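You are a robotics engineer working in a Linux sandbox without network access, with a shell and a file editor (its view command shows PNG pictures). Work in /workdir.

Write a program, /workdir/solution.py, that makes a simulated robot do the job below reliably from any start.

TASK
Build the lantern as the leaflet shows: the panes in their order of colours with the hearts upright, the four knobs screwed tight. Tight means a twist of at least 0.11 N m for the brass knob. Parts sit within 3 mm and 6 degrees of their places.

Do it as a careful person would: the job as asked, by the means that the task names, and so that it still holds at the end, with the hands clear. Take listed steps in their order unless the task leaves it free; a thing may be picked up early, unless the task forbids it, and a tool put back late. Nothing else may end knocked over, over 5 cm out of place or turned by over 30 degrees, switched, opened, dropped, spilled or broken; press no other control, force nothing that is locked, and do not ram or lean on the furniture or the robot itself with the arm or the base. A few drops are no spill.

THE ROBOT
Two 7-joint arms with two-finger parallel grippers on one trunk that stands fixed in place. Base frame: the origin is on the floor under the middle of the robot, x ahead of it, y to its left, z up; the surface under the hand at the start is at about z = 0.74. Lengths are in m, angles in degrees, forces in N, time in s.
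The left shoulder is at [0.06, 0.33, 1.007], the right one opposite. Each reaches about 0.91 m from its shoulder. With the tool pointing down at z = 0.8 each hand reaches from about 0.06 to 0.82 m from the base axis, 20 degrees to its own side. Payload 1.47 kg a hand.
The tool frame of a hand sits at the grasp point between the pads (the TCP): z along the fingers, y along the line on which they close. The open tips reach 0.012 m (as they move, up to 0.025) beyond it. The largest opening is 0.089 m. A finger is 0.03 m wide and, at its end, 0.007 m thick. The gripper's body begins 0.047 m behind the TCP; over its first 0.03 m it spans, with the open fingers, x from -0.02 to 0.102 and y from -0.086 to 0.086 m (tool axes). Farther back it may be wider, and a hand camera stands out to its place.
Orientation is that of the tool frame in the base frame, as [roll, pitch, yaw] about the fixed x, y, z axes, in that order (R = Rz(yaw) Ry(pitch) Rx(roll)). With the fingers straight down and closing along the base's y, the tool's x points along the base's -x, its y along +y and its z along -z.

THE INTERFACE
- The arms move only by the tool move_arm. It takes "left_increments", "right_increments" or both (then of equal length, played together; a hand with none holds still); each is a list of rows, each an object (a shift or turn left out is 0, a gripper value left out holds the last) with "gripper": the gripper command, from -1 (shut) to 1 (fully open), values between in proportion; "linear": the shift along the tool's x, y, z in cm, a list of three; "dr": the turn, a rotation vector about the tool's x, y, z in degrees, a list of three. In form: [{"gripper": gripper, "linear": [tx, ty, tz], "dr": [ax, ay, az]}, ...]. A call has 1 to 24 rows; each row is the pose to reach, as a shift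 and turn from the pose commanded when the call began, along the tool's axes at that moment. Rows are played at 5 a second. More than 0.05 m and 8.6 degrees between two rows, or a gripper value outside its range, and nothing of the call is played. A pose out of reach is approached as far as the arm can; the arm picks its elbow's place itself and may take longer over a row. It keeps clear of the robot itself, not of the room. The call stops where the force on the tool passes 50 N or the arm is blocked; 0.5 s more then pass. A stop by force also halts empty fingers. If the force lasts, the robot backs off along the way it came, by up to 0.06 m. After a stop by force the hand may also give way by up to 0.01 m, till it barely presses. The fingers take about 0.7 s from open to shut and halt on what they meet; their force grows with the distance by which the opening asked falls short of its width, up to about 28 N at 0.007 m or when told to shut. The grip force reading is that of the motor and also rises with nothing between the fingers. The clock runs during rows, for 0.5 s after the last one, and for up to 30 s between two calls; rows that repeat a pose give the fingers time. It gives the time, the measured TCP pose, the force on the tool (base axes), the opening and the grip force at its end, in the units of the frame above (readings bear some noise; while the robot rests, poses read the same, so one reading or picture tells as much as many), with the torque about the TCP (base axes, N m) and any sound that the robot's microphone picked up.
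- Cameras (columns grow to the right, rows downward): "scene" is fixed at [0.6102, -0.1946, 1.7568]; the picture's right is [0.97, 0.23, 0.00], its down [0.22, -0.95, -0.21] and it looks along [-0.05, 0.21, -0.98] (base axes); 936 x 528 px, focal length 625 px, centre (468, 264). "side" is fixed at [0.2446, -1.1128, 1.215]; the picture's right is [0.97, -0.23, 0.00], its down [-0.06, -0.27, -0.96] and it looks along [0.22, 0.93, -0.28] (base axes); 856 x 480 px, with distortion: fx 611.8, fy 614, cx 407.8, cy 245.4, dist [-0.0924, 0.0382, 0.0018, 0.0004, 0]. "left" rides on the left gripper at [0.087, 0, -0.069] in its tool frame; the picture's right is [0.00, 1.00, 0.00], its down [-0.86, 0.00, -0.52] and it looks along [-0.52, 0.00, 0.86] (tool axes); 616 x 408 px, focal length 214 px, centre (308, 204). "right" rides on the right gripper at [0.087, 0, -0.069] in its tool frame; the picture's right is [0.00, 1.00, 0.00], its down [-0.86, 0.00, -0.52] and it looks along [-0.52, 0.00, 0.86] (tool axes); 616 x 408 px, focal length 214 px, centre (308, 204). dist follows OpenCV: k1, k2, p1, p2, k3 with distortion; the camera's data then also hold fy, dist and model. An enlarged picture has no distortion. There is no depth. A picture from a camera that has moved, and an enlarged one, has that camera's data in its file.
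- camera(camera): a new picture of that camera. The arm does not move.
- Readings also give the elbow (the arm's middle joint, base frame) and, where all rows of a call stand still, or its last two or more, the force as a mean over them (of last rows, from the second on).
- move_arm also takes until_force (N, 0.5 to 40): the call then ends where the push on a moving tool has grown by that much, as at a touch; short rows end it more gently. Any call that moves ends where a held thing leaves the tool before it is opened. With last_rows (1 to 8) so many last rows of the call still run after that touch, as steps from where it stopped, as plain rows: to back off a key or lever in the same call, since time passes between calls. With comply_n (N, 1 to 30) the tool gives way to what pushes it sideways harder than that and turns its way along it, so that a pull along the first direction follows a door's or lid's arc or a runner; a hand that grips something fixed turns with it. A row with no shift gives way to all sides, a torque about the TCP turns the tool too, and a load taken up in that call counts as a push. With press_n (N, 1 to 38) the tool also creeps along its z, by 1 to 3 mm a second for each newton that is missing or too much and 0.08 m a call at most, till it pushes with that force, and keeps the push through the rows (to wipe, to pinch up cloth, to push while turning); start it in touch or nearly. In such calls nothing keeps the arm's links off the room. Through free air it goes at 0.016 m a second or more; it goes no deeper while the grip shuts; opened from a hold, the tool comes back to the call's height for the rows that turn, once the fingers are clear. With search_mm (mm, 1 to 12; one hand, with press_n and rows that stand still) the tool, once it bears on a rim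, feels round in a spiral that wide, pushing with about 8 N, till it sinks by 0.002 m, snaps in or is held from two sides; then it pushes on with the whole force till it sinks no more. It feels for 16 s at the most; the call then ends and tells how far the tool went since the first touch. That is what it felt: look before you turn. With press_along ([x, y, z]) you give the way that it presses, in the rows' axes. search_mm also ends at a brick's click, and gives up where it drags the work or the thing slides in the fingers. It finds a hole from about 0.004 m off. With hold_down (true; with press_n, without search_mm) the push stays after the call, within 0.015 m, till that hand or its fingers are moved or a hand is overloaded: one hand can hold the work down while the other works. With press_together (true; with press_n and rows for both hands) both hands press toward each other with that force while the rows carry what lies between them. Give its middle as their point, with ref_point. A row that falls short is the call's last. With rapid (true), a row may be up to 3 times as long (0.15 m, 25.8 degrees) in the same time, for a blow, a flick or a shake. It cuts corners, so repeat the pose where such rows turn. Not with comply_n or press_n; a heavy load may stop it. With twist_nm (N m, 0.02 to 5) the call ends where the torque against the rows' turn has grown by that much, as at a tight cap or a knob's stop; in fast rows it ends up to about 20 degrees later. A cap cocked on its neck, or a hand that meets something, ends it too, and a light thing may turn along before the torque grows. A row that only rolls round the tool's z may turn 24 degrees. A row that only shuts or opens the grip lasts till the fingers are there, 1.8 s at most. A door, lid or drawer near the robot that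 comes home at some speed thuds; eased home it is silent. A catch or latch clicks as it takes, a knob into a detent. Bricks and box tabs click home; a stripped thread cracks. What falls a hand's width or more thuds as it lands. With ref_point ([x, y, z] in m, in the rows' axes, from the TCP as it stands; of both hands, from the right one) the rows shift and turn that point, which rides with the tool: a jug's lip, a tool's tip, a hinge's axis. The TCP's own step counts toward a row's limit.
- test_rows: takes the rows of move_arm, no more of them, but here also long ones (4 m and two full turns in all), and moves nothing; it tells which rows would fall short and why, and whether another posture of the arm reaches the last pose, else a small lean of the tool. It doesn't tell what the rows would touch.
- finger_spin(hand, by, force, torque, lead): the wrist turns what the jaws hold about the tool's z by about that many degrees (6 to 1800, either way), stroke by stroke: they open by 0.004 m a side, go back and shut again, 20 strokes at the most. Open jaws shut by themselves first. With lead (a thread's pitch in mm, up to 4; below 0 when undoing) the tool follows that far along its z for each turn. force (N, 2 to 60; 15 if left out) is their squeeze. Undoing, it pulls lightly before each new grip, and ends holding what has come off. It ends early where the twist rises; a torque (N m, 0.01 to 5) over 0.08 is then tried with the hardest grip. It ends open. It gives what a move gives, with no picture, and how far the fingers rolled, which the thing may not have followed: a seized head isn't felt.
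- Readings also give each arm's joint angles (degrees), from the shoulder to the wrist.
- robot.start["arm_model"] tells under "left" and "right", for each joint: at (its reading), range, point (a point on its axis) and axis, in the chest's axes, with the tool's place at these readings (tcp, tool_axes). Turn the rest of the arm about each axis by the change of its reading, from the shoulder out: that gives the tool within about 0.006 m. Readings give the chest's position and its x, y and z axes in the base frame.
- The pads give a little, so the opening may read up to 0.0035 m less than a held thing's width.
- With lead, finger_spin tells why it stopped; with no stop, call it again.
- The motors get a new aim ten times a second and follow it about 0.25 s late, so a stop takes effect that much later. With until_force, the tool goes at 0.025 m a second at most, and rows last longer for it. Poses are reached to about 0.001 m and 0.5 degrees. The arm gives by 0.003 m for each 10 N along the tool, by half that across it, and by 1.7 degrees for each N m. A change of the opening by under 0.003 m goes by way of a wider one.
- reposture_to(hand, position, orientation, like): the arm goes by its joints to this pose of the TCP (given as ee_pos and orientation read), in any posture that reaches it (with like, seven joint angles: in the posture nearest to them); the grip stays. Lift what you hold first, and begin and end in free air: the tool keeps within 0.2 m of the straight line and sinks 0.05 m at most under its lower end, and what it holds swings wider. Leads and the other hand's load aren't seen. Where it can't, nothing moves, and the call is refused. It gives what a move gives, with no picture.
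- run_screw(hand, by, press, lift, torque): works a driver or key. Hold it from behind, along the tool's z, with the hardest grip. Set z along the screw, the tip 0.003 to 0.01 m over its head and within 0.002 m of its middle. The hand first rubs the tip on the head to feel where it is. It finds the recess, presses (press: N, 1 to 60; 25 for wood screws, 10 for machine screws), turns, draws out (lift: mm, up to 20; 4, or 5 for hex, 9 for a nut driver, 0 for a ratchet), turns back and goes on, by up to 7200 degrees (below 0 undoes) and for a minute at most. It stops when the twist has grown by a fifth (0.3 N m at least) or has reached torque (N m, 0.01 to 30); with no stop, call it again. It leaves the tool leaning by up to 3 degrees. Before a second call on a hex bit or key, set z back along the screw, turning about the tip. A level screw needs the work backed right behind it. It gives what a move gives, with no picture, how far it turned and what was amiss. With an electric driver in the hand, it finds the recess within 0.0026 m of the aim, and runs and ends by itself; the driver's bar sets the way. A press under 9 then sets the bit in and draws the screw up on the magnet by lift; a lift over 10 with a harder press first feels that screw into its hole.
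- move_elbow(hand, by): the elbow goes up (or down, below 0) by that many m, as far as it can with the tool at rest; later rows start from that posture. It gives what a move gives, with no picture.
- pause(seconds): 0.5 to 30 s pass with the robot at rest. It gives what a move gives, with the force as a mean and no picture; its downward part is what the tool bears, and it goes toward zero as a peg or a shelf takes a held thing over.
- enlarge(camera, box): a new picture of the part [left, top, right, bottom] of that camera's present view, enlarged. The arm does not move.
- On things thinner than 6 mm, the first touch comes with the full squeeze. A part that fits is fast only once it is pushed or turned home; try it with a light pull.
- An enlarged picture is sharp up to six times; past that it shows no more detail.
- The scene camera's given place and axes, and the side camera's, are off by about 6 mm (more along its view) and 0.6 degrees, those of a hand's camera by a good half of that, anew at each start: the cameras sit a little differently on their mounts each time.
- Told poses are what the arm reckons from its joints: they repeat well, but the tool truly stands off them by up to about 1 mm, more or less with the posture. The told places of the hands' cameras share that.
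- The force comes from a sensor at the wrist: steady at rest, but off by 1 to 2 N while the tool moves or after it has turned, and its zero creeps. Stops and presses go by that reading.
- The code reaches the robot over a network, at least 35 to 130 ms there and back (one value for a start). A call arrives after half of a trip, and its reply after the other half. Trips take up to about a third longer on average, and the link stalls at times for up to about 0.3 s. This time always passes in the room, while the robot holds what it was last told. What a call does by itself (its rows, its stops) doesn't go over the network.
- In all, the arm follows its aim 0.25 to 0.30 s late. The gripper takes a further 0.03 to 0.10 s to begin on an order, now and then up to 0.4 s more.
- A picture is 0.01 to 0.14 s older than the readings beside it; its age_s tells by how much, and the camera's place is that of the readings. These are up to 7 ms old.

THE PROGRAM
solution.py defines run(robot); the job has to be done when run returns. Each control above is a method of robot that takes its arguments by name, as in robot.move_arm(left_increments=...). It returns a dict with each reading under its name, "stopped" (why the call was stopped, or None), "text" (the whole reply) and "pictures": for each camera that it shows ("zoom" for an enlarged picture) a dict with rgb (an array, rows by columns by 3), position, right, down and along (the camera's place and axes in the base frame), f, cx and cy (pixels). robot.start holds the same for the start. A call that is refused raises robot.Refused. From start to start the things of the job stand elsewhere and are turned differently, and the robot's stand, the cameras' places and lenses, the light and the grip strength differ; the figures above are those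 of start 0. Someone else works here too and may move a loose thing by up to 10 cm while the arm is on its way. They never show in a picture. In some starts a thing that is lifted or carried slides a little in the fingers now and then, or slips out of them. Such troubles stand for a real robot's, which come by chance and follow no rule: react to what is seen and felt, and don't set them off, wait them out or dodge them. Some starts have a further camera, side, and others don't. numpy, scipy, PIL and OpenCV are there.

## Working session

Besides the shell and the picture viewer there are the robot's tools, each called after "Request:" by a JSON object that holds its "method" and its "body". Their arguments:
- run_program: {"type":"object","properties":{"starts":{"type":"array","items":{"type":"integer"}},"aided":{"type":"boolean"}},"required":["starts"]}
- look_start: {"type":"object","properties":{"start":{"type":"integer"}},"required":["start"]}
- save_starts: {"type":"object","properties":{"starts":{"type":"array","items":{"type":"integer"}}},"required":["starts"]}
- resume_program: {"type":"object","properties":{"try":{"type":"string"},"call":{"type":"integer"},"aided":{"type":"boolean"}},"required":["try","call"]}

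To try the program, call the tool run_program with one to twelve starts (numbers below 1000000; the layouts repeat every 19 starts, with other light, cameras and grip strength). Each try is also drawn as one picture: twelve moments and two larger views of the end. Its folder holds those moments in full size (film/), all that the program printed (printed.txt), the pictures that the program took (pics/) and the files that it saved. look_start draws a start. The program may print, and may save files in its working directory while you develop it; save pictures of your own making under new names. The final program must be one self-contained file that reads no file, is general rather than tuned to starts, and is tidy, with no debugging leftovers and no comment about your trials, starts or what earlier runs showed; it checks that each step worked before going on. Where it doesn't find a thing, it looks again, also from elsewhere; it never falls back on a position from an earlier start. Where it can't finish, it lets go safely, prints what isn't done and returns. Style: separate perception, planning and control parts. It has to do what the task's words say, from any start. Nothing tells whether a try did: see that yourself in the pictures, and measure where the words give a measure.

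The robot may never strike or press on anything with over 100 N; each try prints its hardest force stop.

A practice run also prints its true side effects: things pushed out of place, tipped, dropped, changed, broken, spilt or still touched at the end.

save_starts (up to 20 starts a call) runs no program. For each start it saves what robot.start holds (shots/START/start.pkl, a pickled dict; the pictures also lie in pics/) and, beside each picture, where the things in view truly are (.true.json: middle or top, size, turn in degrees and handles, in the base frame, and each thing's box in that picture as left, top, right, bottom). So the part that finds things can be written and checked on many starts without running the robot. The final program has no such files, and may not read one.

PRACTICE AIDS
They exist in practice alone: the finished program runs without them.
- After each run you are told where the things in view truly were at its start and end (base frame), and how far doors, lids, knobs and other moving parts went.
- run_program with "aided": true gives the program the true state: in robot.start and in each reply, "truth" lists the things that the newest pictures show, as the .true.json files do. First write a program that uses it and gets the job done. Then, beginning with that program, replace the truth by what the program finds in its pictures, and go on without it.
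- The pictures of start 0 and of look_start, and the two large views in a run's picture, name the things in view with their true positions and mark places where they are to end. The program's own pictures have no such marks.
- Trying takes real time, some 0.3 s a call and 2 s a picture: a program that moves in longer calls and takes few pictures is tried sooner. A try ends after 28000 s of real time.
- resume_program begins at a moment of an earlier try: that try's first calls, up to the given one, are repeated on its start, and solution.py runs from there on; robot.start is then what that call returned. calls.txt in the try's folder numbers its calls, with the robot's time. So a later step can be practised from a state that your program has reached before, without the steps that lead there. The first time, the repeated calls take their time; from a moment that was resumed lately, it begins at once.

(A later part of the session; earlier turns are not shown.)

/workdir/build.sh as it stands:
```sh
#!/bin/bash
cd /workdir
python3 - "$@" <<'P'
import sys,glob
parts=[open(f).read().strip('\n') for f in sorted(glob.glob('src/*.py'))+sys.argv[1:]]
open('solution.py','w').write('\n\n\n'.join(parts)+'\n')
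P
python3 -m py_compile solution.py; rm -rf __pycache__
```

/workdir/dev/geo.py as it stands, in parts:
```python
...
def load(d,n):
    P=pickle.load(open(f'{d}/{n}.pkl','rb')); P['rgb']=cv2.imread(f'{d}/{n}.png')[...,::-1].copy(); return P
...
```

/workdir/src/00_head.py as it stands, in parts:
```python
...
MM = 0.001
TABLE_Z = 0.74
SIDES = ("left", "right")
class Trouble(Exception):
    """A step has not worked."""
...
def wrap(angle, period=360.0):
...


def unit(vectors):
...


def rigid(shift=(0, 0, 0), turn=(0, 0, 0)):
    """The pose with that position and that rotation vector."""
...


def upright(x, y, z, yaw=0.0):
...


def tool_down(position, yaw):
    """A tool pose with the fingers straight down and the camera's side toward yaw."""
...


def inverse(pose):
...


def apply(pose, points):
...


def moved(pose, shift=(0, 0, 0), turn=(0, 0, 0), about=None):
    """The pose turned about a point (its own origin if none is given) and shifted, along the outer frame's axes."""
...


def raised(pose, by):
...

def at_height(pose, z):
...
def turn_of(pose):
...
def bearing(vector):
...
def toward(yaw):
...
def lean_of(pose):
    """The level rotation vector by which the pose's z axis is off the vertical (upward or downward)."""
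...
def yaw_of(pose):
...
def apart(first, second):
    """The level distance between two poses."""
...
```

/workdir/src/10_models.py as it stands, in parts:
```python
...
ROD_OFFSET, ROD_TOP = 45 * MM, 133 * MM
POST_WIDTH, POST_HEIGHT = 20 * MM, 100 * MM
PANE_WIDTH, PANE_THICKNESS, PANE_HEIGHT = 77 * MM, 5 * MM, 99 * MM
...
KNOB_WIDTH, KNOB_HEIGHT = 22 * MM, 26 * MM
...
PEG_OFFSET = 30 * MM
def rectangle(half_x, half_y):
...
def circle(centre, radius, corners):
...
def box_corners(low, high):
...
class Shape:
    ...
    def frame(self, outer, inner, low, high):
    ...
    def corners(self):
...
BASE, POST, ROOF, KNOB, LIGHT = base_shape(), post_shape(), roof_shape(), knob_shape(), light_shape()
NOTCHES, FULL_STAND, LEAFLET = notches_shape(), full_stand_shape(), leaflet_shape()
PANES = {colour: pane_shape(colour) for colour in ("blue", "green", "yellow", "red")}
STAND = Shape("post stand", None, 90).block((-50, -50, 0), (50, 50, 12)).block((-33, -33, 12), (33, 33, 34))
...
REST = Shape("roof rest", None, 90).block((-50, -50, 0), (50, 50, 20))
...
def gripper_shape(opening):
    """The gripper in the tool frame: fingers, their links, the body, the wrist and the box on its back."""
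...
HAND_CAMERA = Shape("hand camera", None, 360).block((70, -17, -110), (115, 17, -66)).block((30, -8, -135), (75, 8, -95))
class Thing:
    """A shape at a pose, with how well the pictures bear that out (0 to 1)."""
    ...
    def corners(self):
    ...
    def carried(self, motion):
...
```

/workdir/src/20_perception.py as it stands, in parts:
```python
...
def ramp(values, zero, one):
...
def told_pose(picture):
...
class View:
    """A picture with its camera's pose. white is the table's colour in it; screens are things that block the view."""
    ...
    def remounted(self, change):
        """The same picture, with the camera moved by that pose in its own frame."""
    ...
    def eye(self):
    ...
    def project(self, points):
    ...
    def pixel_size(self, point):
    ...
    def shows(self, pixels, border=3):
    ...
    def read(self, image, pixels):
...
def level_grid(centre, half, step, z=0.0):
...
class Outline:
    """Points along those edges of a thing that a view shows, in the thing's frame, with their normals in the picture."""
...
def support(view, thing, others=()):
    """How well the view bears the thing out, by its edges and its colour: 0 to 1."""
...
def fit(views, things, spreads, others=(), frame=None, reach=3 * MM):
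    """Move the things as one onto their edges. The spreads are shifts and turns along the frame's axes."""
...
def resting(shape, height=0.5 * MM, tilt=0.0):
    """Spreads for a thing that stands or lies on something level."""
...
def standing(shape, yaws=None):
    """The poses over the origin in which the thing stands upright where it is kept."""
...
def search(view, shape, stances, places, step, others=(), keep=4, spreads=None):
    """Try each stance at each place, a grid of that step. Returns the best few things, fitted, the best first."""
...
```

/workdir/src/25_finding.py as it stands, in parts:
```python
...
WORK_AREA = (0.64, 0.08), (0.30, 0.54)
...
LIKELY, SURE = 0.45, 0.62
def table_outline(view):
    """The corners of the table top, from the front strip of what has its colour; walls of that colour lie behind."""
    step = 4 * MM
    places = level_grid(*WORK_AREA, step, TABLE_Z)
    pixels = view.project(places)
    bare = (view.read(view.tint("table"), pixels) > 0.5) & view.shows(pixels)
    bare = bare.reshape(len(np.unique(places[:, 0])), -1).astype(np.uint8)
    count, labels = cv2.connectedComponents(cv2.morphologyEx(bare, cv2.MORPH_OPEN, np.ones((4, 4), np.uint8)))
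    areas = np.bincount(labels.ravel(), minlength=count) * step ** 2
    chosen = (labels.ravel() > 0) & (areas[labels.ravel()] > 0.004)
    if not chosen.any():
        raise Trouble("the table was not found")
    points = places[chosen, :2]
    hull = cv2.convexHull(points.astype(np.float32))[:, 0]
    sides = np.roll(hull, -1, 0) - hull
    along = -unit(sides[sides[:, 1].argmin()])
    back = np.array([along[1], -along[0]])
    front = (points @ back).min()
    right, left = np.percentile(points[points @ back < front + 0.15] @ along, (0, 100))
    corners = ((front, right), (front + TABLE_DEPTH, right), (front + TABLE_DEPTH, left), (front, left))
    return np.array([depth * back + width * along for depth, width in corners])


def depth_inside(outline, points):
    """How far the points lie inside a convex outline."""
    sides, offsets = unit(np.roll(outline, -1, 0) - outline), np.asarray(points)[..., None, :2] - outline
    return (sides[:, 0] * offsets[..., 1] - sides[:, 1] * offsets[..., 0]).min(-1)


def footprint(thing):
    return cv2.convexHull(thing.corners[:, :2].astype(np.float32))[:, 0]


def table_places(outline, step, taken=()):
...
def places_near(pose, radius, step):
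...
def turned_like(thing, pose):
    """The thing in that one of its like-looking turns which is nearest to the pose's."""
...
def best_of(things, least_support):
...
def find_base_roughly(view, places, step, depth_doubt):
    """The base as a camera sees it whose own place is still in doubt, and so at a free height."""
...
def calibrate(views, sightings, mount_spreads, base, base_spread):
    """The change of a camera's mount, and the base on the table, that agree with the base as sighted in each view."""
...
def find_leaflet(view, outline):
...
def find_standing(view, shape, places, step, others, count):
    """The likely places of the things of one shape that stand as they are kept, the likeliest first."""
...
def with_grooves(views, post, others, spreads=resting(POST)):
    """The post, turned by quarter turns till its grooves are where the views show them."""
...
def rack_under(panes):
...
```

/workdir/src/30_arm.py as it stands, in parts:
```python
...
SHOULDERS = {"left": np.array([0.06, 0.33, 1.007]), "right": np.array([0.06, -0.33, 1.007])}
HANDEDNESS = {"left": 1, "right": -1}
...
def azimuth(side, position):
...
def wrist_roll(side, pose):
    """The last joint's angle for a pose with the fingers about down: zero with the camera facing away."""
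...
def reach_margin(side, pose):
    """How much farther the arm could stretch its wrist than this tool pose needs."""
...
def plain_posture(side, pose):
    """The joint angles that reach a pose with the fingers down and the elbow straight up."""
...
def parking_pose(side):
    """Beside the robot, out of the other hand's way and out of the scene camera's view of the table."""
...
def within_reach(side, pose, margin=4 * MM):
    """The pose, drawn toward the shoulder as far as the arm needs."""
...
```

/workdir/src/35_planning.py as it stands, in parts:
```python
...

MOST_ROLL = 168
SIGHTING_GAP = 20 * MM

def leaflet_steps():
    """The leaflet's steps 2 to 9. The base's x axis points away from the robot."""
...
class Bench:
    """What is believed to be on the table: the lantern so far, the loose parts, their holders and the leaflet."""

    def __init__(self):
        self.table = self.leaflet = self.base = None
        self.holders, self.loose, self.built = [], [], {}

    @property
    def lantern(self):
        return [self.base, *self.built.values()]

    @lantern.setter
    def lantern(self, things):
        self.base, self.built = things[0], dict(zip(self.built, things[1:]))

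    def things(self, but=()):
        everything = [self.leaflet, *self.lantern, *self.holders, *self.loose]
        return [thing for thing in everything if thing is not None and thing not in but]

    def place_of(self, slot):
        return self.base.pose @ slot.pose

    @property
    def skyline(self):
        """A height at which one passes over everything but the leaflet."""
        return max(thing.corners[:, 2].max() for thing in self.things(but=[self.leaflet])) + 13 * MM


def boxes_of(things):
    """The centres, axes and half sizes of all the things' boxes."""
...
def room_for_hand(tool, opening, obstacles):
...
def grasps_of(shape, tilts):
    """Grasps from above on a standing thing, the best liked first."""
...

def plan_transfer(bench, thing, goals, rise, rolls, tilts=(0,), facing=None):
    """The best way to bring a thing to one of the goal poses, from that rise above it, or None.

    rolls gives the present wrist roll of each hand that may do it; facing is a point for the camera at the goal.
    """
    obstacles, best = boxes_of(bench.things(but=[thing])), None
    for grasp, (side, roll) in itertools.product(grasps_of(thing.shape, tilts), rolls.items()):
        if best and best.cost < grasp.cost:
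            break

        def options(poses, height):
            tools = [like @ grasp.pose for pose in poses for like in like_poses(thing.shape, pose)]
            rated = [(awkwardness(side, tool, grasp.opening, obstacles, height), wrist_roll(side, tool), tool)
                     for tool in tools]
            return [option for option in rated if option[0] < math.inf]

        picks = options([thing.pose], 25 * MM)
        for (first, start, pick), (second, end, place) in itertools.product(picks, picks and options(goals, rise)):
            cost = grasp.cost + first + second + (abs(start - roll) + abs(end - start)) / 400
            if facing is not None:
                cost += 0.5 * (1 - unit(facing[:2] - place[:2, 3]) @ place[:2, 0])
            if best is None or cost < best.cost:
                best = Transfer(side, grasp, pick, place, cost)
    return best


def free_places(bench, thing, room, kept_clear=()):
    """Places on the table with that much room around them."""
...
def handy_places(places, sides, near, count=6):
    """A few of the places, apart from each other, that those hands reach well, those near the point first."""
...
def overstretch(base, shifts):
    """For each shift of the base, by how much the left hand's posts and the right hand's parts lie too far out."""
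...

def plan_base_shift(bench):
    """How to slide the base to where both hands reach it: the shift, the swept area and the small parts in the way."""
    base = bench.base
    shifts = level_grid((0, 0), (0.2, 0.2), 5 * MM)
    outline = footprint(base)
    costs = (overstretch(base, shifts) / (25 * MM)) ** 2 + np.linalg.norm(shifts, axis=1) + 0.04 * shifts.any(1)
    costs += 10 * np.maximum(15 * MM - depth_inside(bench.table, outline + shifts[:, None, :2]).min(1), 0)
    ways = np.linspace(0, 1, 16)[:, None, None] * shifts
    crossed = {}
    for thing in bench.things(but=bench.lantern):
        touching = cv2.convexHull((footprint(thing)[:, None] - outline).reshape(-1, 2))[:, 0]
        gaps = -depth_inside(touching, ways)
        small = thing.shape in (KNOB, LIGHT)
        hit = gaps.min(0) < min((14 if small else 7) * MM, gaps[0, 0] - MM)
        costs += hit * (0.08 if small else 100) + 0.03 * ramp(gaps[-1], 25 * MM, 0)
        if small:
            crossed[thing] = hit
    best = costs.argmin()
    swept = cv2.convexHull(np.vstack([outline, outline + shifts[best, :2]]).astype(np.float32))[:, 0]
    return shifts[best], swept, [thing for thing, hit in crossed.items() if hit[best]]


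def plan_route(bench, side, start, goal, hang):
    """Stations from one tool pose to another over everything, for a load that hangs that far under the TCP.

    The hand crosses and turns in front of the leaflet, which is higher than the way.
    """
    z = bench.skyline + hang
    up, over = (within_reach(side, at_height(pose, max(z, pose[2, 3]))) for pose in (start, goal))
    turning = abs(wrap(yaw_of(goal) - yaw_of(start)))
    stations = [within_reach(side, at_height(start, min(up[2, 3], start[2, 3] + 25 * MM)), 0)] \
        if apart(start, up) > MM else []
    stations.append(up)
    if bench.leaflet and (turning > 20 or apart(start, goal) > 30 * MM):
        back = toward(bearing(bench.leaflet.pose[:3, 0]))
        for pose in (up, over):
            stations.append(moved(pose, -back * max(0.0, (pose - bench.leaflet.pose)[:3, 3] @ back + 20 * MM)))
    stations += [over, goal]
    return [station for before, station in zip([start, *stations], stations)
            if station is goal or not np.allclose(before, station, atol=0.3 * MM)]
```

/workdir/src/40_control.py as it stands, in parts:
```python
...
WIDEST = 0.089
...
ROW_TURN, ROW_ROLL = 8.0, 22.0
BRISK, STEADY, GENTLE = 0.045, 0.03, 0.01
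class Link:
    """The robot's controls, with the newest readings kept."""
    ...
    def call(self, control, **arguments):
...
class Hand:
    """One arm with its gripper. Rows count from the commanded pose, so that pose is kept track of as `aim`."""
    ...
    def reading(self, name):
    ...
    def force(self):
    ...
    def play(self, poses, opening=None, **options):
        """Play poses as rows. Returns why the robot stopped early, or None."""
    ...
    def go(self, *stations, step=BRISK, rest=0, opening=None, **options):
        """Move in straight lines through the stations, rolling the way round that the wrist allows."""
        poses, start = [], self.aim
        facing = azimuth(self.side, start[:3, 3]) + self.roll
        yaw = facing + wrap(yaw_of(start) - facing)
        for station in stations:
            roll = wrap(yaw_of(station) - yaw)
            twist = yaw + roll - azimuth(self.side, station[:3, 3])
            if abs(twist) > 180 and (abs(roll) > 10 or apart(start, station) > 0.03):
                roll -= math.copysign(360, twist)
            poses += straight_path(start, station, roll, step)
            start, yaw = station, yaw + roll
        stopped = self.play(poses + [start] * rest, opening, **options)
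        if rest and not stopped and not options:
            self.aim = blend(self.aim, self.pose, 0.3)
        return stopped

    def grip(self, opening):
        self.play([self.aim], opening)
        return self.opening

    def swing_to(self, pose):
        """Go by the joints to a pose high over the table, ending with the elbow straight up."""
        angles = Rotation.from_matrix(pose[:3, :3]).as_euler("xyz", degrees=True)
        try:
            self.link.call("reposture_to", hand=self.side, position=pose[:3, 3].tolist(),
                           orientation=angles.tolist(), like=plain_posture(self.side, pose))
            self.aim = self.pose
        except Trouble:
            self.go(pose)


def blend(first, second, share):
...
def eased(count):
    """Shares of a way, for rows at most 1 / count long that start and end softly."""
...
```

View /workdir/v/a.png

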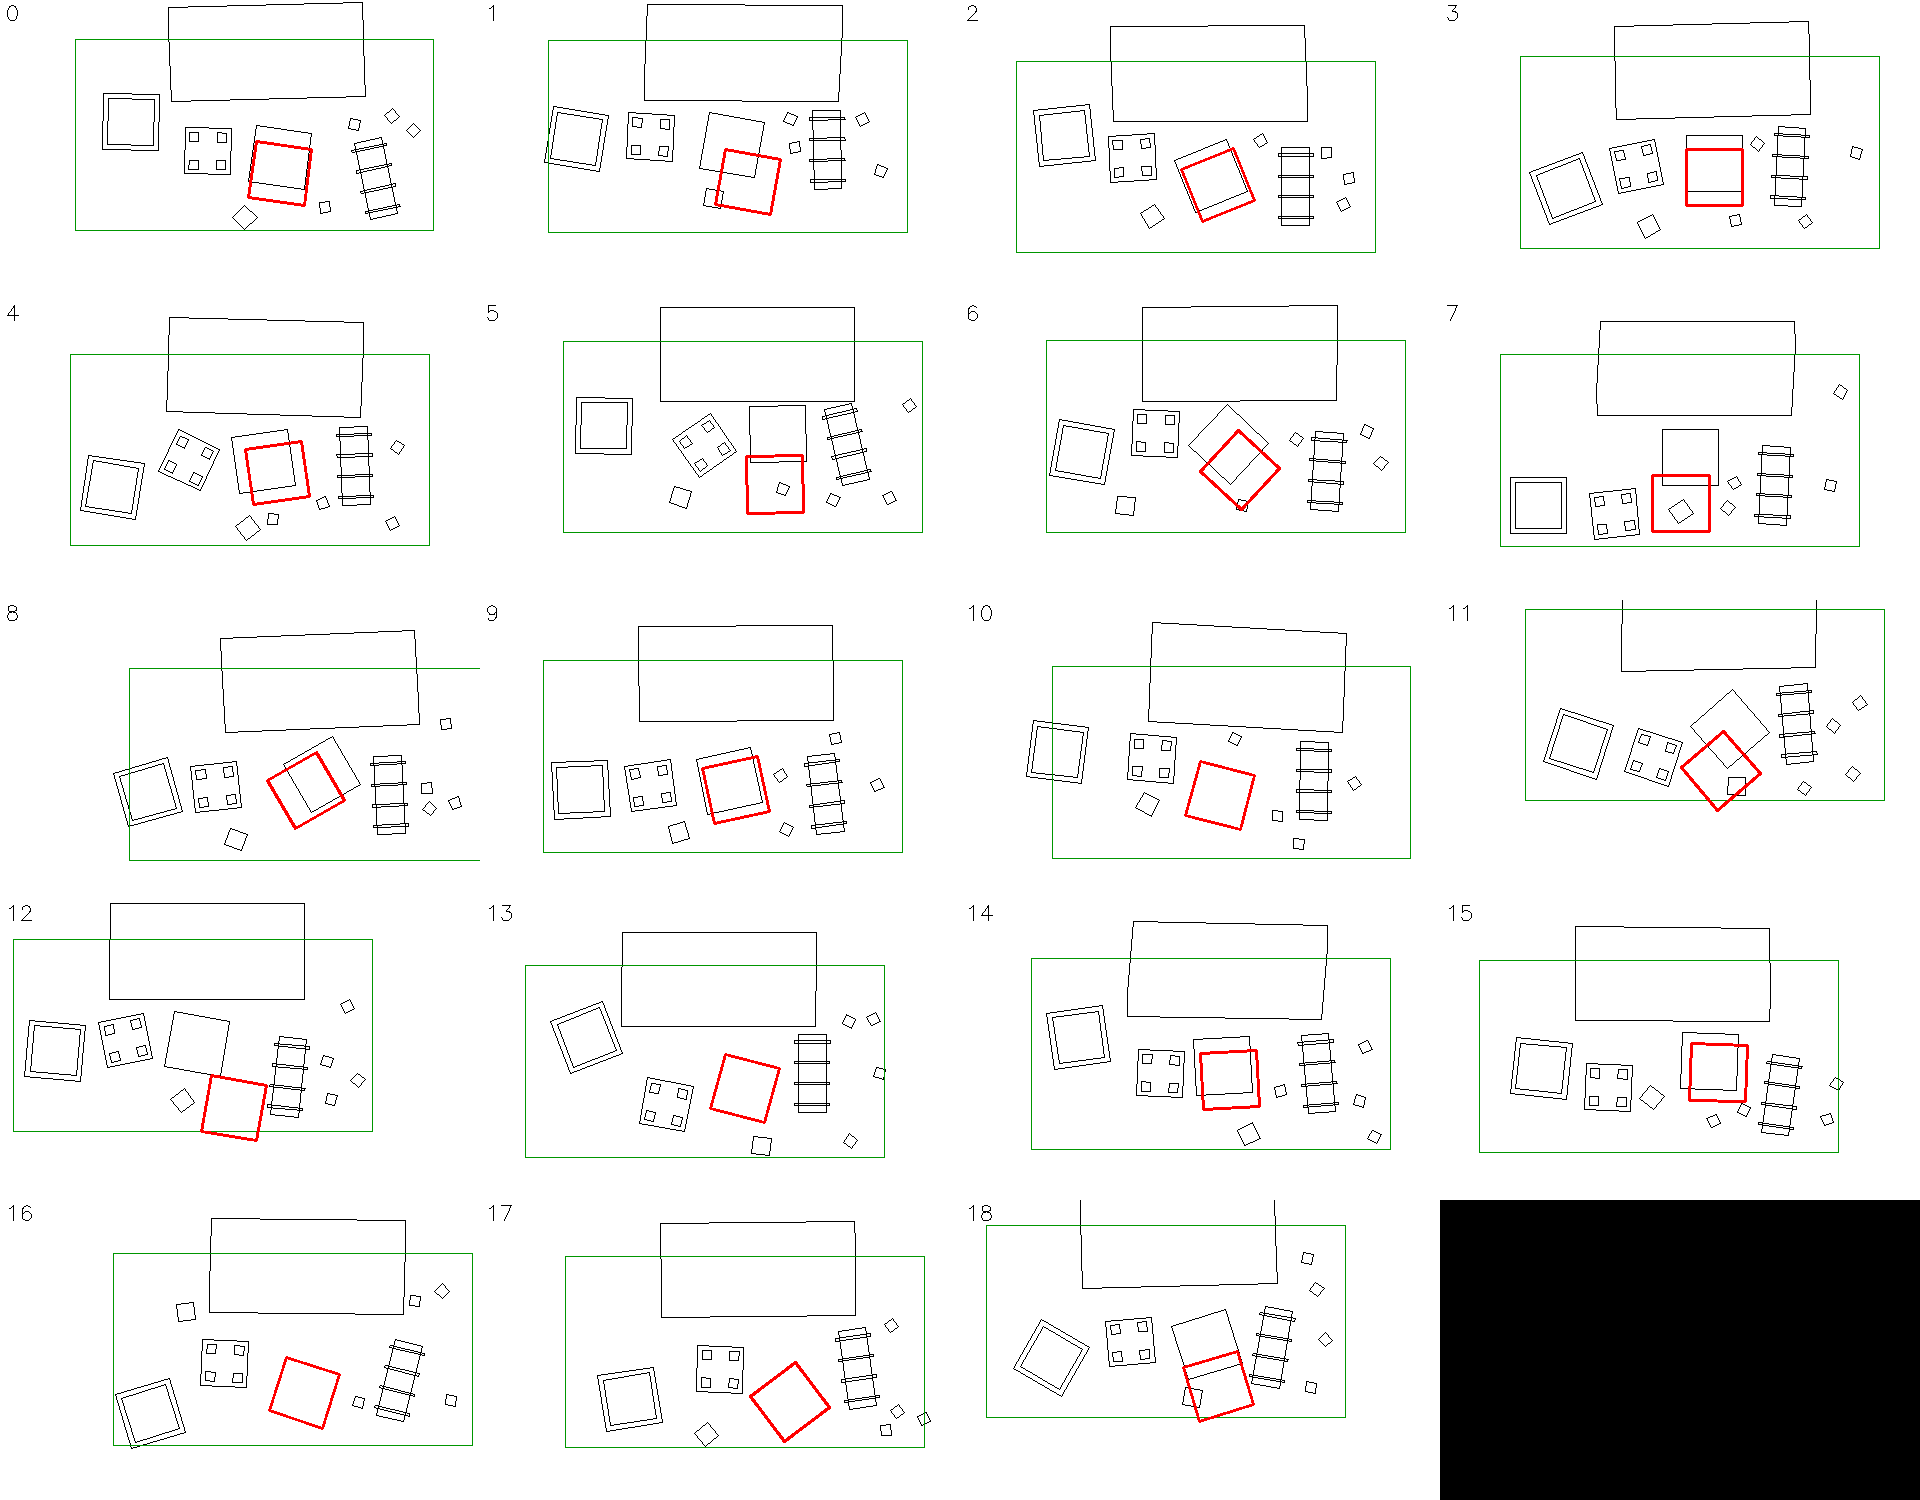

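```bash
cd /workdir && python3 - <<'E'
p='src/35_planning.py'; s=open(p).read()
a=s.index('def plan_base_shift'); b=s.index('def plan_route')
s=s[:a]+'''def plan_base_slide(bench):
    """Where to slide the base so that both hands reach it, with the area it sweeps and the small parts in the way."""
    base, slides = bench.base, []
    shifts = level_grid((0, 0), (0.18, 0.18), 5 * MM)
    for turn in (0, -yaw_of(base.pose)):
        shares = np.linspace(0, 1, 16)
        stages = [Thing(BASE, moved(base.pose, turn=(0, 0, share * turn))) for share in shares]
        costs = (overstretch(stages[-1], shifts) / (25 * MM)) ** 2 + np.linalg.norm(shifts, axis=1)
        costs += 0.1 if turn else 0.04 * shifts.any(1)
        overhangs = depth_inside(bench.table, footprint(stages[-1]) + shifts[:, None, :2]).min(1) < 15 * MM
        costs += 1000 * overhangs * (shifts.any(1) | bool(turn))
        crossed = {}
        for thing in bench.things(but=bench.lantern):
            gaps = np.array([-depth_inside(hull_of(footprint(thing)[:, None] - footprint(stage)), share * shifts)
                             for share, stage in zip(shares, stages)])
            small = thing.shape in (KNOB, LIGHT)
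            hit = gaps.min(0) < min((14 if small else 8) * MM, gaps[0, 0] - MM)
            costs += hit * (0.08 if small else 1000) + 0.04 * ramp(gaps[-1], (35 if small else 20) * MM, 0)
            if small:
                crossed[thing] = hit
        best = costs.argmin()
        swept = hull_of([footprint(stage) + share * shifts[best, :2] for share, stage in zip(shares, stages)])
        slides.append(Slide(moved(stages[-1].pose, shifts[best]), swept,
                            [thing for thing, hit in crossed.items() if hit[best]], costs[best]))
    return min(slides, key=lambda slide: slide.cost)


'''+s[b:]
s=s.replace('''
MOST_ROLL''','''Slide = namedtuple("Slide", "goal swept in_the_way cost")

MOST_ROLL''',1)
s=s.replace("def plan_transfer(bench, thing, goals, rise, rolls, tilts=(0,), facing=None):","def plan_transfer(bench, thing, goals, rise, hands, tilts=(0,), facing=None):")
s=s.replace("rolls gives the present wrist roll of each hand that may do it; facing is a point for the camera at the goal.","hands gives, for each side, its wrist's present roll and the cost of using it; facing is a point that the camera\n    should be turned to at the goal.")
s=s.replace("for grasp, (side, roll) in itertools.product(grasps_of(thing.shape, tilts), rolls.items()):","for grasp, (side, (roll, bother)) in itertools.product(grasps_of(thing.shape, tilts), hands.items()):")
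s=s.replace("cost = grasp.cost + first + second +","cost = grasp.cost + bother + first + second +")
open(p,'w').write(s)
p='src/25_finding.py'; s=open(p).read()
s=s.replace('''def footprint(thing):
    return cv2.convexHull(thing.corners[:, :2].astype(np.float32))[:, 0]''','''def footprint(thing):
    return hull_of(thing.corners[:, :2])''').replace("hull = cv2.convexHull(points.astype(np.float32))[:, 0]","hull = hull_of(points)")
a=s.index('def depth_inside'); b=s.index('def footprint'); di=s[a:b]; s=s[:a]+s[b:]
open(p,'w').write(s)
open('src/00_head.py','a').write('''

def hull_of(points):
    return cv2.convexHull(np.asarray(points, np.float32).reshape(-1, 2))[:, 0]


'''+di.rstrip()+'\n')
p='src/40_control.py'; s=open(p).read()
s=s.replace('''        if rest and not stopped and not options:
            self.aim = blend(self.aim, self.pose, 0.3)
        return stopped
''','''        if rest and not stopped and not options:
            self.aim = blend(self.aim, self.pose, 0.3 + 0.6 * ramp(apart(self.aim, self.pose), 0.4 * MM, 1.2 * MM))
        return stopped

    def settle_at(self, pose, point=(0, 0, 0), tolerance=0.5 * MM):
        """Come to rest at a pose, correcting till that point of the tool is within the tolerance, seen from above."""
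        for _ in range(3):
            stopped = self.go(pose, step=GENTLE, rest=3)
            if stopped or np.linalg.norm((apply(self.pose, point) - apply(pose, point))[:2]) < tolerance:
                break
        return stopped

    def feel_toward(self, pose, force, step):
        """Move toward a pose till something pushes back with that force. Returns whether it did."""
        before = self.force
        return bool(self.go(pose, step=step, until_force=force)) or self.force[2] - before[2] > force
''')
s=s.replace('''    @property
    def roll(self):''','''    @property
    def twist(self):
        return self.reading("wrist_torque")[2]

    @property
    def elbow_swing(self):
        return abs(self.reading("joint angles")[2])

    @property
    def roll(self):''')
s=s.replace('''like=plain_posture(self.side, pose))
            self.aim = self.pose''','''like=plain_posture(self.side, pose))
            self.link.call("pause", seconds=0.5)
            self.aim = self.pose''')
open(p,'w').write(s)
E
cat > src/27_cameras.py <<'E'
# ======================================================================================================================
# Perception: the cameras
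# ======================================================================================================================

class SceneCamera:
    """The fixed camera over the table. mount is what has been learnt about the error of its told pose."""

    MOUNT_SPREADS = (6 * MM, 6 * MM, 15 * MM, 0.6, 0.6, 0.6)

    def __init__(self, link):
        self.link, self.mount = link, np.eye(4)

    def view(self, times=3):
        """The whole picture, enlarged tile by tile where it shows the work area."""
        whole = self.link.call("camera", camera="scene")["pictures"]["scene"]
        coarse = View(whole, told_pose(whole) @ self.mount)
        tile = coarse.size // times
        rgb = cv2.resize(whole["rgb"], None, fx=times, fy=times, interpolation=cv2.INTER_CUBIC)
        pixels = coarse.project(level_grid(*WORK_AREA, 20 * MM, TABLE_Z))
        for corner in np.unique(pixels[coarse.shows(pixels)] // tile, axis=0).astype(int) * tile:
            part = self.link.call("enlarge", camera="scene", box=[*corner.tolist(), *(corner + tile).tolist()])
            part = part["pictures"]["zoom"]
            scale = times * whole["f"] / part["f"]
            shift = [times * whole[key] - 0.5 - scale * (part[key] - 0.5) for key in ("cx", "cy")]
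            cv2.warpAffine(part["rgb"], np.column_stack([scale * np.eye(2), shift]), rgb.shape[1::-1], rgb,
                           cv2.INTER_NEAREST, cv2.BORDER_TRANSPARENT)
        return View({"rgb": rgb, **{key: times * whole[key] for key in ("f", "cx", "cy")}}, coarse.pose)


class HandCamera:
    """The camera on a hand. Its place is reckoned from the tool's reading, so that seen and commanded places agree."""

    MOUNT_SPREADS = (4 * MM, 4 * MM, 6 * MM, 0.4, 0.4, 0.4)

    def __init__(self, link, hand):
        self.link, self.hand = link, hand
        self.mount, self.white = np.eye(4), None
        self.whole = link.call("camera", camera=hand.side)["pictures"][hand.side]
        self.seat = inverse(hand.pose) @ told_pose(self.whole)

    def foreseen(self, tool, opening):
        """A view, good for its geometry alone, as it would be from that tool pose."""
        return View(self.whole, tool @ self.seat @ self.mount, np.ones(3), [Thing(gripper_shape(opening), tool)])

    def view(self, things=(), margin=0.0):
        """A new picture, enlarged to just show the things with that margin; the whole one if none are given."""
        if things:
            box = self.box_around(np.vstack([thing.corners for thing in things]), margin)
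            picture = self.link.call("enlarge", camera=self.hand.side, box=box)["pictures"]["zoom"]
        else:
            picture = self.link.call("camera", camera=self.hand.side)["pictures"][self.hand.side]
        pose, tool = told_pose(picture), self.hand.pose
        pose[:3, 3] = (tool @ self.seat)[:3, 3]
        return View(picture, pose @ self.mount, self.white, [Thing(gripper_shape(self.hand.opening), tool)])

    def box_around(self, points, margin):
        view = self.foreseen(self.hand.pose, 0.0)
        spread_out = points[:, None] + [(*corner, 0) for corner in rectangle(margin, margin)]
        pixels = np.clip(view.project(spread_out).reshape(-1, 2), 0, view.size)
        size = view.size * np.clip((np.ptp(pixels, axis=0) / view.size).max(), 1 / 5, 1)
        corner = np.clip((pixels.min(0) + pixels.max(0) - size) / 2, 0, view.size - size)
        return np.rint([*corner, *(corner + size)]).astype(int).tolist()
E
cat >> src/25_finding.py <<'E'


def refind(view, thing, others, radius):
    """The thing, standing as it is believed to, within the radius of its believed place; None if it isn't there."""
    shape = thing.shape
    step = max(2 * MM, 4 * view.pixel_size(thing.middle), radius / 30)
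    yaws = np.arange(0, 90, 15) if shape is POST else None
    stances = [upright(0, 0, thing.pose[2, 3], yaw_of(stance) + yaw_of(thing.pose)) for stance in standing(shape, yaws)]
    spreads = resting(shape, MM, 1.0)
    found = search(view, shape, stances, places_near(thing.pose, radius, step), step, others, 4, spreads)
    found = sorted(found + fit([view], [thing], spreads, others, reach=4 * MM), key=lambda option: -option.support)
    if shape is POST:
        found = [with_grooves([view], post, others, spreads) for post in found[:2]]
    best = best_of(found, SURE)
    return best and turned_like(best, thing.pose)


def fit_lantern(view, lantern, others):
    """The lantern's parts, moved as one to where the view shows them; None if it doesn't show them near there."""
    for reach in (4 * MM, 10 * MM, 20 * MM):
        fitted = fit([view], lantern, resting(BASE, 0.7 * MM, 0.1), others, reach=reach)
        fitted = fit([view], fitted, resting(BASE, 0.3 * MM), others, reach=1.5 * MM)
        if max(thing.support for thing in fitted if thing.shape in (BASE, ROOF)) > SURE:
            return fitted
    return None


def fit_in_hand(view, shape, tool, in_tool, others):
    """Where a held thing truly is. Flat pads leave it free to slide and to pivot between them."""
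    sag = 2.0 if shape is ROOF else 0.2
    spreads = (1.5 * MM, 0.7 * MM, 2 * MM, sag, 2.0, 0.4 if shape.symmetry else 0)
    pads = tool @ rigid((0, 0, 15 * MM))

    def tried(shift, pivot, reach):
        start = Thing(shape, pads @ rigid(shift, (0, pivot, 0)) @ inverse(pads) @ tool @ in_tool)
        return fit([view], [start], spreads, others, pads, reach)[0]

    best = tried((0, 0, 0), 0, 5 * MM)
    if best.support < 0.8:
        slid = [tried((0, 0, z * MM), pivot, 5 * MM) for z in (0, 5, 10) for pivot in (-12, -6, 0, 6, 12)]
        best = best_of(slid, best.support + 0.06) or best
    return best
E
cat > src/50_skills.py <<'E'
# ======================================================================================================================
# Control: looking, picking, carrying and setting down
# ======================================================================================================================

# A held thing: its shape, its pose in the tool frame, the grasp and the pose it was taken from.
Load = namedtuple("Load", "shape in_tool grasp origin")

LEANS = (0, 10, -10, 20, -20, 30, -30)


class Lost(Trouble):
    """A part is not where it was believed to be."""


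class Worker:
    """The robot at its bench. One hand works at a time, while the other waits beside the robot."""

    def __init__(self, robot):
        self.link, self.bench = Link(robot), Bench()
        self.hands = {side: Hand(self.link, side) for side in SIDES}
        self.cameras = {side: HandCamera(self.link, hand) for side, hand in self.hands.items()}
        self.scene = SceneCamera(self.link)
        self.side = self.load = None

    @property
    def hand(self):
        return self.hands[self.side]

    @property
    def camera(self):
        return self.cameras[self.side]

    @property
    def readiness(self):
        return {side: (hand.roll, 0 if side == self.side else 2) for side, hand in self.hands.items()}

    # Moving about

    def hang(self, tool):
        """How far the fingertips, the camera or the load reach under the TCP."""
        things = [Thing(gripper_shape(20 * MM), tool), Thing(HAND_CAMERA, tool)]
        if self.load:
            things.append(Thing(self.load.shape, tool @ self.load.in_tool))
        return tool[2, 3] - min(apply(thing.pose, box_corners(*box))[:, 2].min()
                                for thing in things for box in thing.shape.bulk)

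    def lofty(self, pose):
        """A pose over the given one from which the arm may swing by its joints."""
        pose = tool_down((*pose[:2, 3], max(pose[2, 3], 0.99)), yaw_of(pose))
        return within_reach(self.side, pose, 50 * MM)

    def park(self):
        if self.side:
            self.travel(self.lofty(self.hand.aim), rest=0)
            self.hand.swing_to(parking_pose(self.side))
            self.side = None

    def travel(self, goal, side=None, opening=None, rest=2):
        """Bring a hand, the working one if none is named, over everything to the goal."""
        if side not in (None, self.side):
            self.park()
            self.side = side
            self.hand.swing_to(self.lofty(goal))
        elif not self.load and self.hand.elbow_swing > 45 and apart(self.hand.aim, goal) > 0.1 and rest:
            self.travel(self.lofty(self.hand.aim), rest=0)
            self.hand.swing_to(self.lofty(goal))
        start = self.hand.aim
        route = plan_route(self.bench, self.side, start, goal, max(self.hang(start), self.hang(goal)))
        self.expect_free(self.hand.go(*route, step=STEADY if self.load else BRISK, rest=rest, opening=opening))

    def expect_free(self, stopped):
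        self.check_load()
        if stopped:
            raise Trouble(f"the {self.side} hand was stopped: {stopped}")

    def check_load(self):
        """Raise Lost if the held thing has left the fingers."""
        if self.load and ("left the tool" in (self.link.readings.get("stopped") or "")
                          or self.hand.opening < self.load.grasp.width - 3.5 * MM):
            shape, self.load = self.load.shape, None
            raise Lost(f"the {shape.name} slipped out of the fingers")

    def rise(self):
        """Straight up, till the hand and its load are over everything."""
        aim = self.hand.aim
        z = max(aim[2, 3], self.bench.skyline + self.hang(aim))
        self.travel(within_reach(self.side, at_height(aim, z)))

    # Looking

    def viewpoints(self, side, thing, yaw):
        """Tool poses over the thing from which it is seen well, those about 40 degrees off that yaw first."""
        others, rated = self.bench.things(but=[thing]), []
        obstacles = boxes_of(others)
        for turn, back in itertools.product(range(-160, 181, 20), (0, 60 * MM)):
            pose = tool_down((thing.middle[0] - back, thing.middle[1], self.bench.skyline + 30 * MM), yaw + turn)
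            pose = within_reach(side, pose)
            roll = wrist_roll(side, pose)
            if abs(roll) < MOST_ROLL and room_for_hand(pose, 50 * MM, obstacles) > 12 * MM:
                seen = Outline(self.cameras[side].foreseen(pose, 40 * MM), thing, others).share_seen
                detour = abs(roll - self.hands[side].roll) + abs(roll - wrap(yaw - azimuth(side, pose[:3, 3])))
                rated.append((3 * (1 - seen) + abs(abs(turn) - 40) / 40 + detour / 300 + 5 * back, pose))
        return [pose for _, pose in sorted(rated, key=lambda option: option[0])]

    def locate(self, thing, side, yaw, opening):
        """Look at a loose part from near by and correct its pose. Returns the view that showed it."""
        others, poses = self.bench.things(but=[thing]), self.viewpoints(side, thing, yaw)
        elsewhere = [pose for pose in poses if abs(wrap(yaw_of(pose) - yaw_of(poses[0]))) > 70]
        for pose in poses[:1] + elsewhere[:1]:
            self.travel(pose, side, opening)
            view = self.camera.view([thing], 22 * MM)
            found = refind(view, thing, others, 18 * MM)
            if found:
                thing.pose, thing.support = found.pose, found.support
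                return view
        self.bench.loose.remove(thing)
        raise Lost(f"the {thing.shape.name} is not where it was seen")

    def track_lantern(self, view, others=()):
        """Correct the lantern's place by the view. Returns its parts as seen, with the view's own error in height."""
        bench = self.bench
        seen = fit_lantern(view, bench.lantern, [*bench.things(but=bench.lantern), *others])
        if not seen:
            raise Lost("the lantern is not where it was seen")
        on_table = upright(*seen[0].pose[:2, 3], TABLE_Z, yaw_of(seen[0].pose)) @ inverse(seen[0].pose)
        bench.lantern = [thing.carried(on_table) for thing in seen]
        return seen

    def look_at_lantern(self):
        view = self.camera.view(self.bench.lantern, 8 * MM)
        return view, self.track_lantern(view)

    # Picking and setting down

    def take(self, thing, plan):
        """Pick a loose part up; plan(thing) gives the transfer. Returns the transfer that was begun."""
        transfer = plan(thing)
        first = self.locate(thing, transfer.side, yaw_of(transfer.pick), transfer.grasp.opening)
        transfer = plan(thing)
        if transfer is None:
            raise Trouble(f"the {thing.shape.name} can't be taken as planned")
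        clear = thing.corners[:, 2].max() + 12 * MM + self.hang(transfer.pick)
        over = within_reach(transfer.side, at_height(transfer.pick, clear), 0)
        self.travel(over, transfer.side, transfer.grasp.opening)

        others = self.bench.things(but=[thing])
        views, spreads = [first, self.camera.view([thing], 8 * MM)], resting(thing.shape, 0.5 * MM, 1.0)
        seen = with_grooves(views, thing, others, spreads) if thing.shape is POST else fit(views, [thing], spreads, others)[0]
        if support(views[1], seen, others) < LIKELY:
            raise Trouble(f"the {thing.shape.name} has moved")
        held_at = apply(transfer.pick, (0, 0, 10 * MM))
        motion = seen.pose @ inverse(thing.pose)
        turn, thing.pose = yaw_of(motion), seen.pose
        if abs(turn) > 20:
            raise Trouble(f"the {thing.shape.name} is turned otherwise than it seemed")
        pick = moved(transfer.pick, (apply(motion, held_at) - held_at) * (1, 1, 0), (0, 0, turn))
        self.close_on(pick, transfer.grasp)

        self.bench.loose.remove(thing)
        in_tool = raised(pick @ inverse(transfer.grasp.pose), pick[2, 3] - self.hand.pose[2, 3])
        self.load = Load(thing.shape, inverse(pick) @ in_tool, transfer.grasp, pick @ inverse(transfer.grasp.pose))
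        self.expect_free(self.hand.go(within_reach(self.side, raised(pick, 26 * MM), 0), step=GENTLE))
        return transfer

    def close_on(self, pick, grasp):
        """Go down to the pose with open fingers and shut them; open and come back up if that doesn't feel right."""
        hand, over = self.hand, within_reach(self.side, at_height(pick, self.hand.aim[2, 3]), 0)
        self.expect_free(hand.settle_at(over))
        if hand.feel_toward(pick, 6, 5 * MM) and hand.pose[2, 3] > pick[2, 3] + 1.5 * MM:
            hand.go(over, step=GENTLE)
            raise Lost("the fingers met something on their way down")
        hand.go(hand.aim, opening=0.0, rest=2)
        if abs(hand.opening - grasp.width) > 3 * MM:
            width = hand.opening
            hand.grip(max(grasp.opening, width + 6 * MM))
            hand.go(over, step=GENTLE)
            raise Lost(f"the fingers shut to {width / MM:.0f} mm instead of {grasp.width / MM:.0f}")

    def measure_load(self, view):
        """Find out how the load truly sits in the fingers."""
        tool = self.hand.pose
        held = fit_in_hand(view, self.load.shape, tool, self.load.in_tool, self.bench.things())
        self.load = self.load._replace(in_tool=inverse(tool) @ held.pose)
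        return held

    def tool_for(self, pose):
        """The tool pose that puts the load at that pose."""
        return pose @ inverse(self.load.in_tool)

    @property
    def load_pose(self):
        return self.hand.pose @ self.load.in_tool

    def lower_onto(self, z):
        """Let the load down till it bears. Returns how far over that height its foot has come to rest."""
        self.hand.feel_toward(raised(self.hand.aim, z - self.load_pose[2, 3] + 6 * MM), 4, 5 * MM)
        self.check_load()
        self.hand.feel_toward(raised(self.hand.aim, max(z - self.load_pose[2, 3] - 3 * MM, -12 * MM)), 4, 1.5 * MM)
        self.check_load()
        return self.load_pose[2, 3] - z

    def let_go(self):
        opening, self.load = self.load.grasp.opening, None
        self.hand.grip(opening)
        self.rise()

    def set_down(self, pose):
        """Stand the load at that pose on the table or in its holder, where it is a loose part again."""
        shape = self.load.shape
        self.travel(within_reach(self.side, self.tool_for(raised(pose, 30 * MM)), 0))
        self.measure_load(self.camera.view([Thing(shape, self.load_pose)], 10 * MM))
        self.expect_free(self.hand.settle_at(within_reach(self.side, self.tool_for(raised(pose, 26 * MM)), 0)))
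        self.lower_onto(pose[2, 3])
        thing = Thing(shape, pose, 1.0)
        self.bench.loose.append(thing)
        self.let_go()
        return thing

    def put_aside(self, thing, sides, near, kept_clear=()):
        """Move a loose part to a free place near that point, where those hands reach it."""
        def plan(thing):
            return plan_transfer(self.bench, thing, goals, 30 * MM, self.readiness, LEANS)

        for room in (60 * MM, 45 * MM, 30 * MM):
            places = handy_places(free_places(self.bench, thing, room, kept_clear), sides, near)
            goals = [upright(*place) for place in places]
            if plan(thing):
                transfer = self.take(thing, plan)
                return self.set_down(transfer.place @ inverse(transfer.grasp.pose))
        raise Trouble(f"there is no way to move the {thing.shape.name}")
E
cat > src/55_fitting.py <<'E'
# ======================================================================================================================
# Control: fitting the parts together
# ======================================================================================================================

TOUCH = 2.2
HOPS = [(0, 0), *circle((0, 0), 1.3 * MM, 6)]
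SIDE_STEPS = [offset * MM for offset in (0, 0.6, -0.6, 1.2, -1.2, 1.8, -1.8)]
PANE_SLANT = 4.5
THREAD_PITCH, KNOB_MOUTH = 0.8 * MM, 2 * MM
SEATING_TWIST, TIGHT_TWIST = 0.09, 0.2


def enters(worker, pose, depth):
    """Let the load down from just over the pose to that depth under it. Comes back up if it meets something."""
    hand, start = worker.hand, worker.tool_for(raised(pose, 2.5 * MM))
    worker.expect_free(hand.settle_at(start, worker.load.in_tool[:3, 3]))
    blocked = hand.feel_toward(worker.tool_for(raised(pose, -depth)), TOUCH, 1.2 * MM)
    worker.check_load()
    if blocked:
        worker.expect_free(hand.go(start, step=GENTLE))
    return not blocked


def seat(worker, goal):
    """Let a load that has entered down to its place."""
    for _ in range(3):
        if worker.lower_onto(goal[2, 3]) < 4.5 * MM:
            return
        worker.expect_free(worker.hand.go(raised(worker.hand.aim, 2 * MM), step=GENTLE, rest=1))
    raise Trouble(f"the {worker.load.shape.name} sticks on its way down")


def thread_on(worker, slot, goal):
    """A post or the roof frame onto the rods, or the tea light into its ring."""
    for hop in HOPS:
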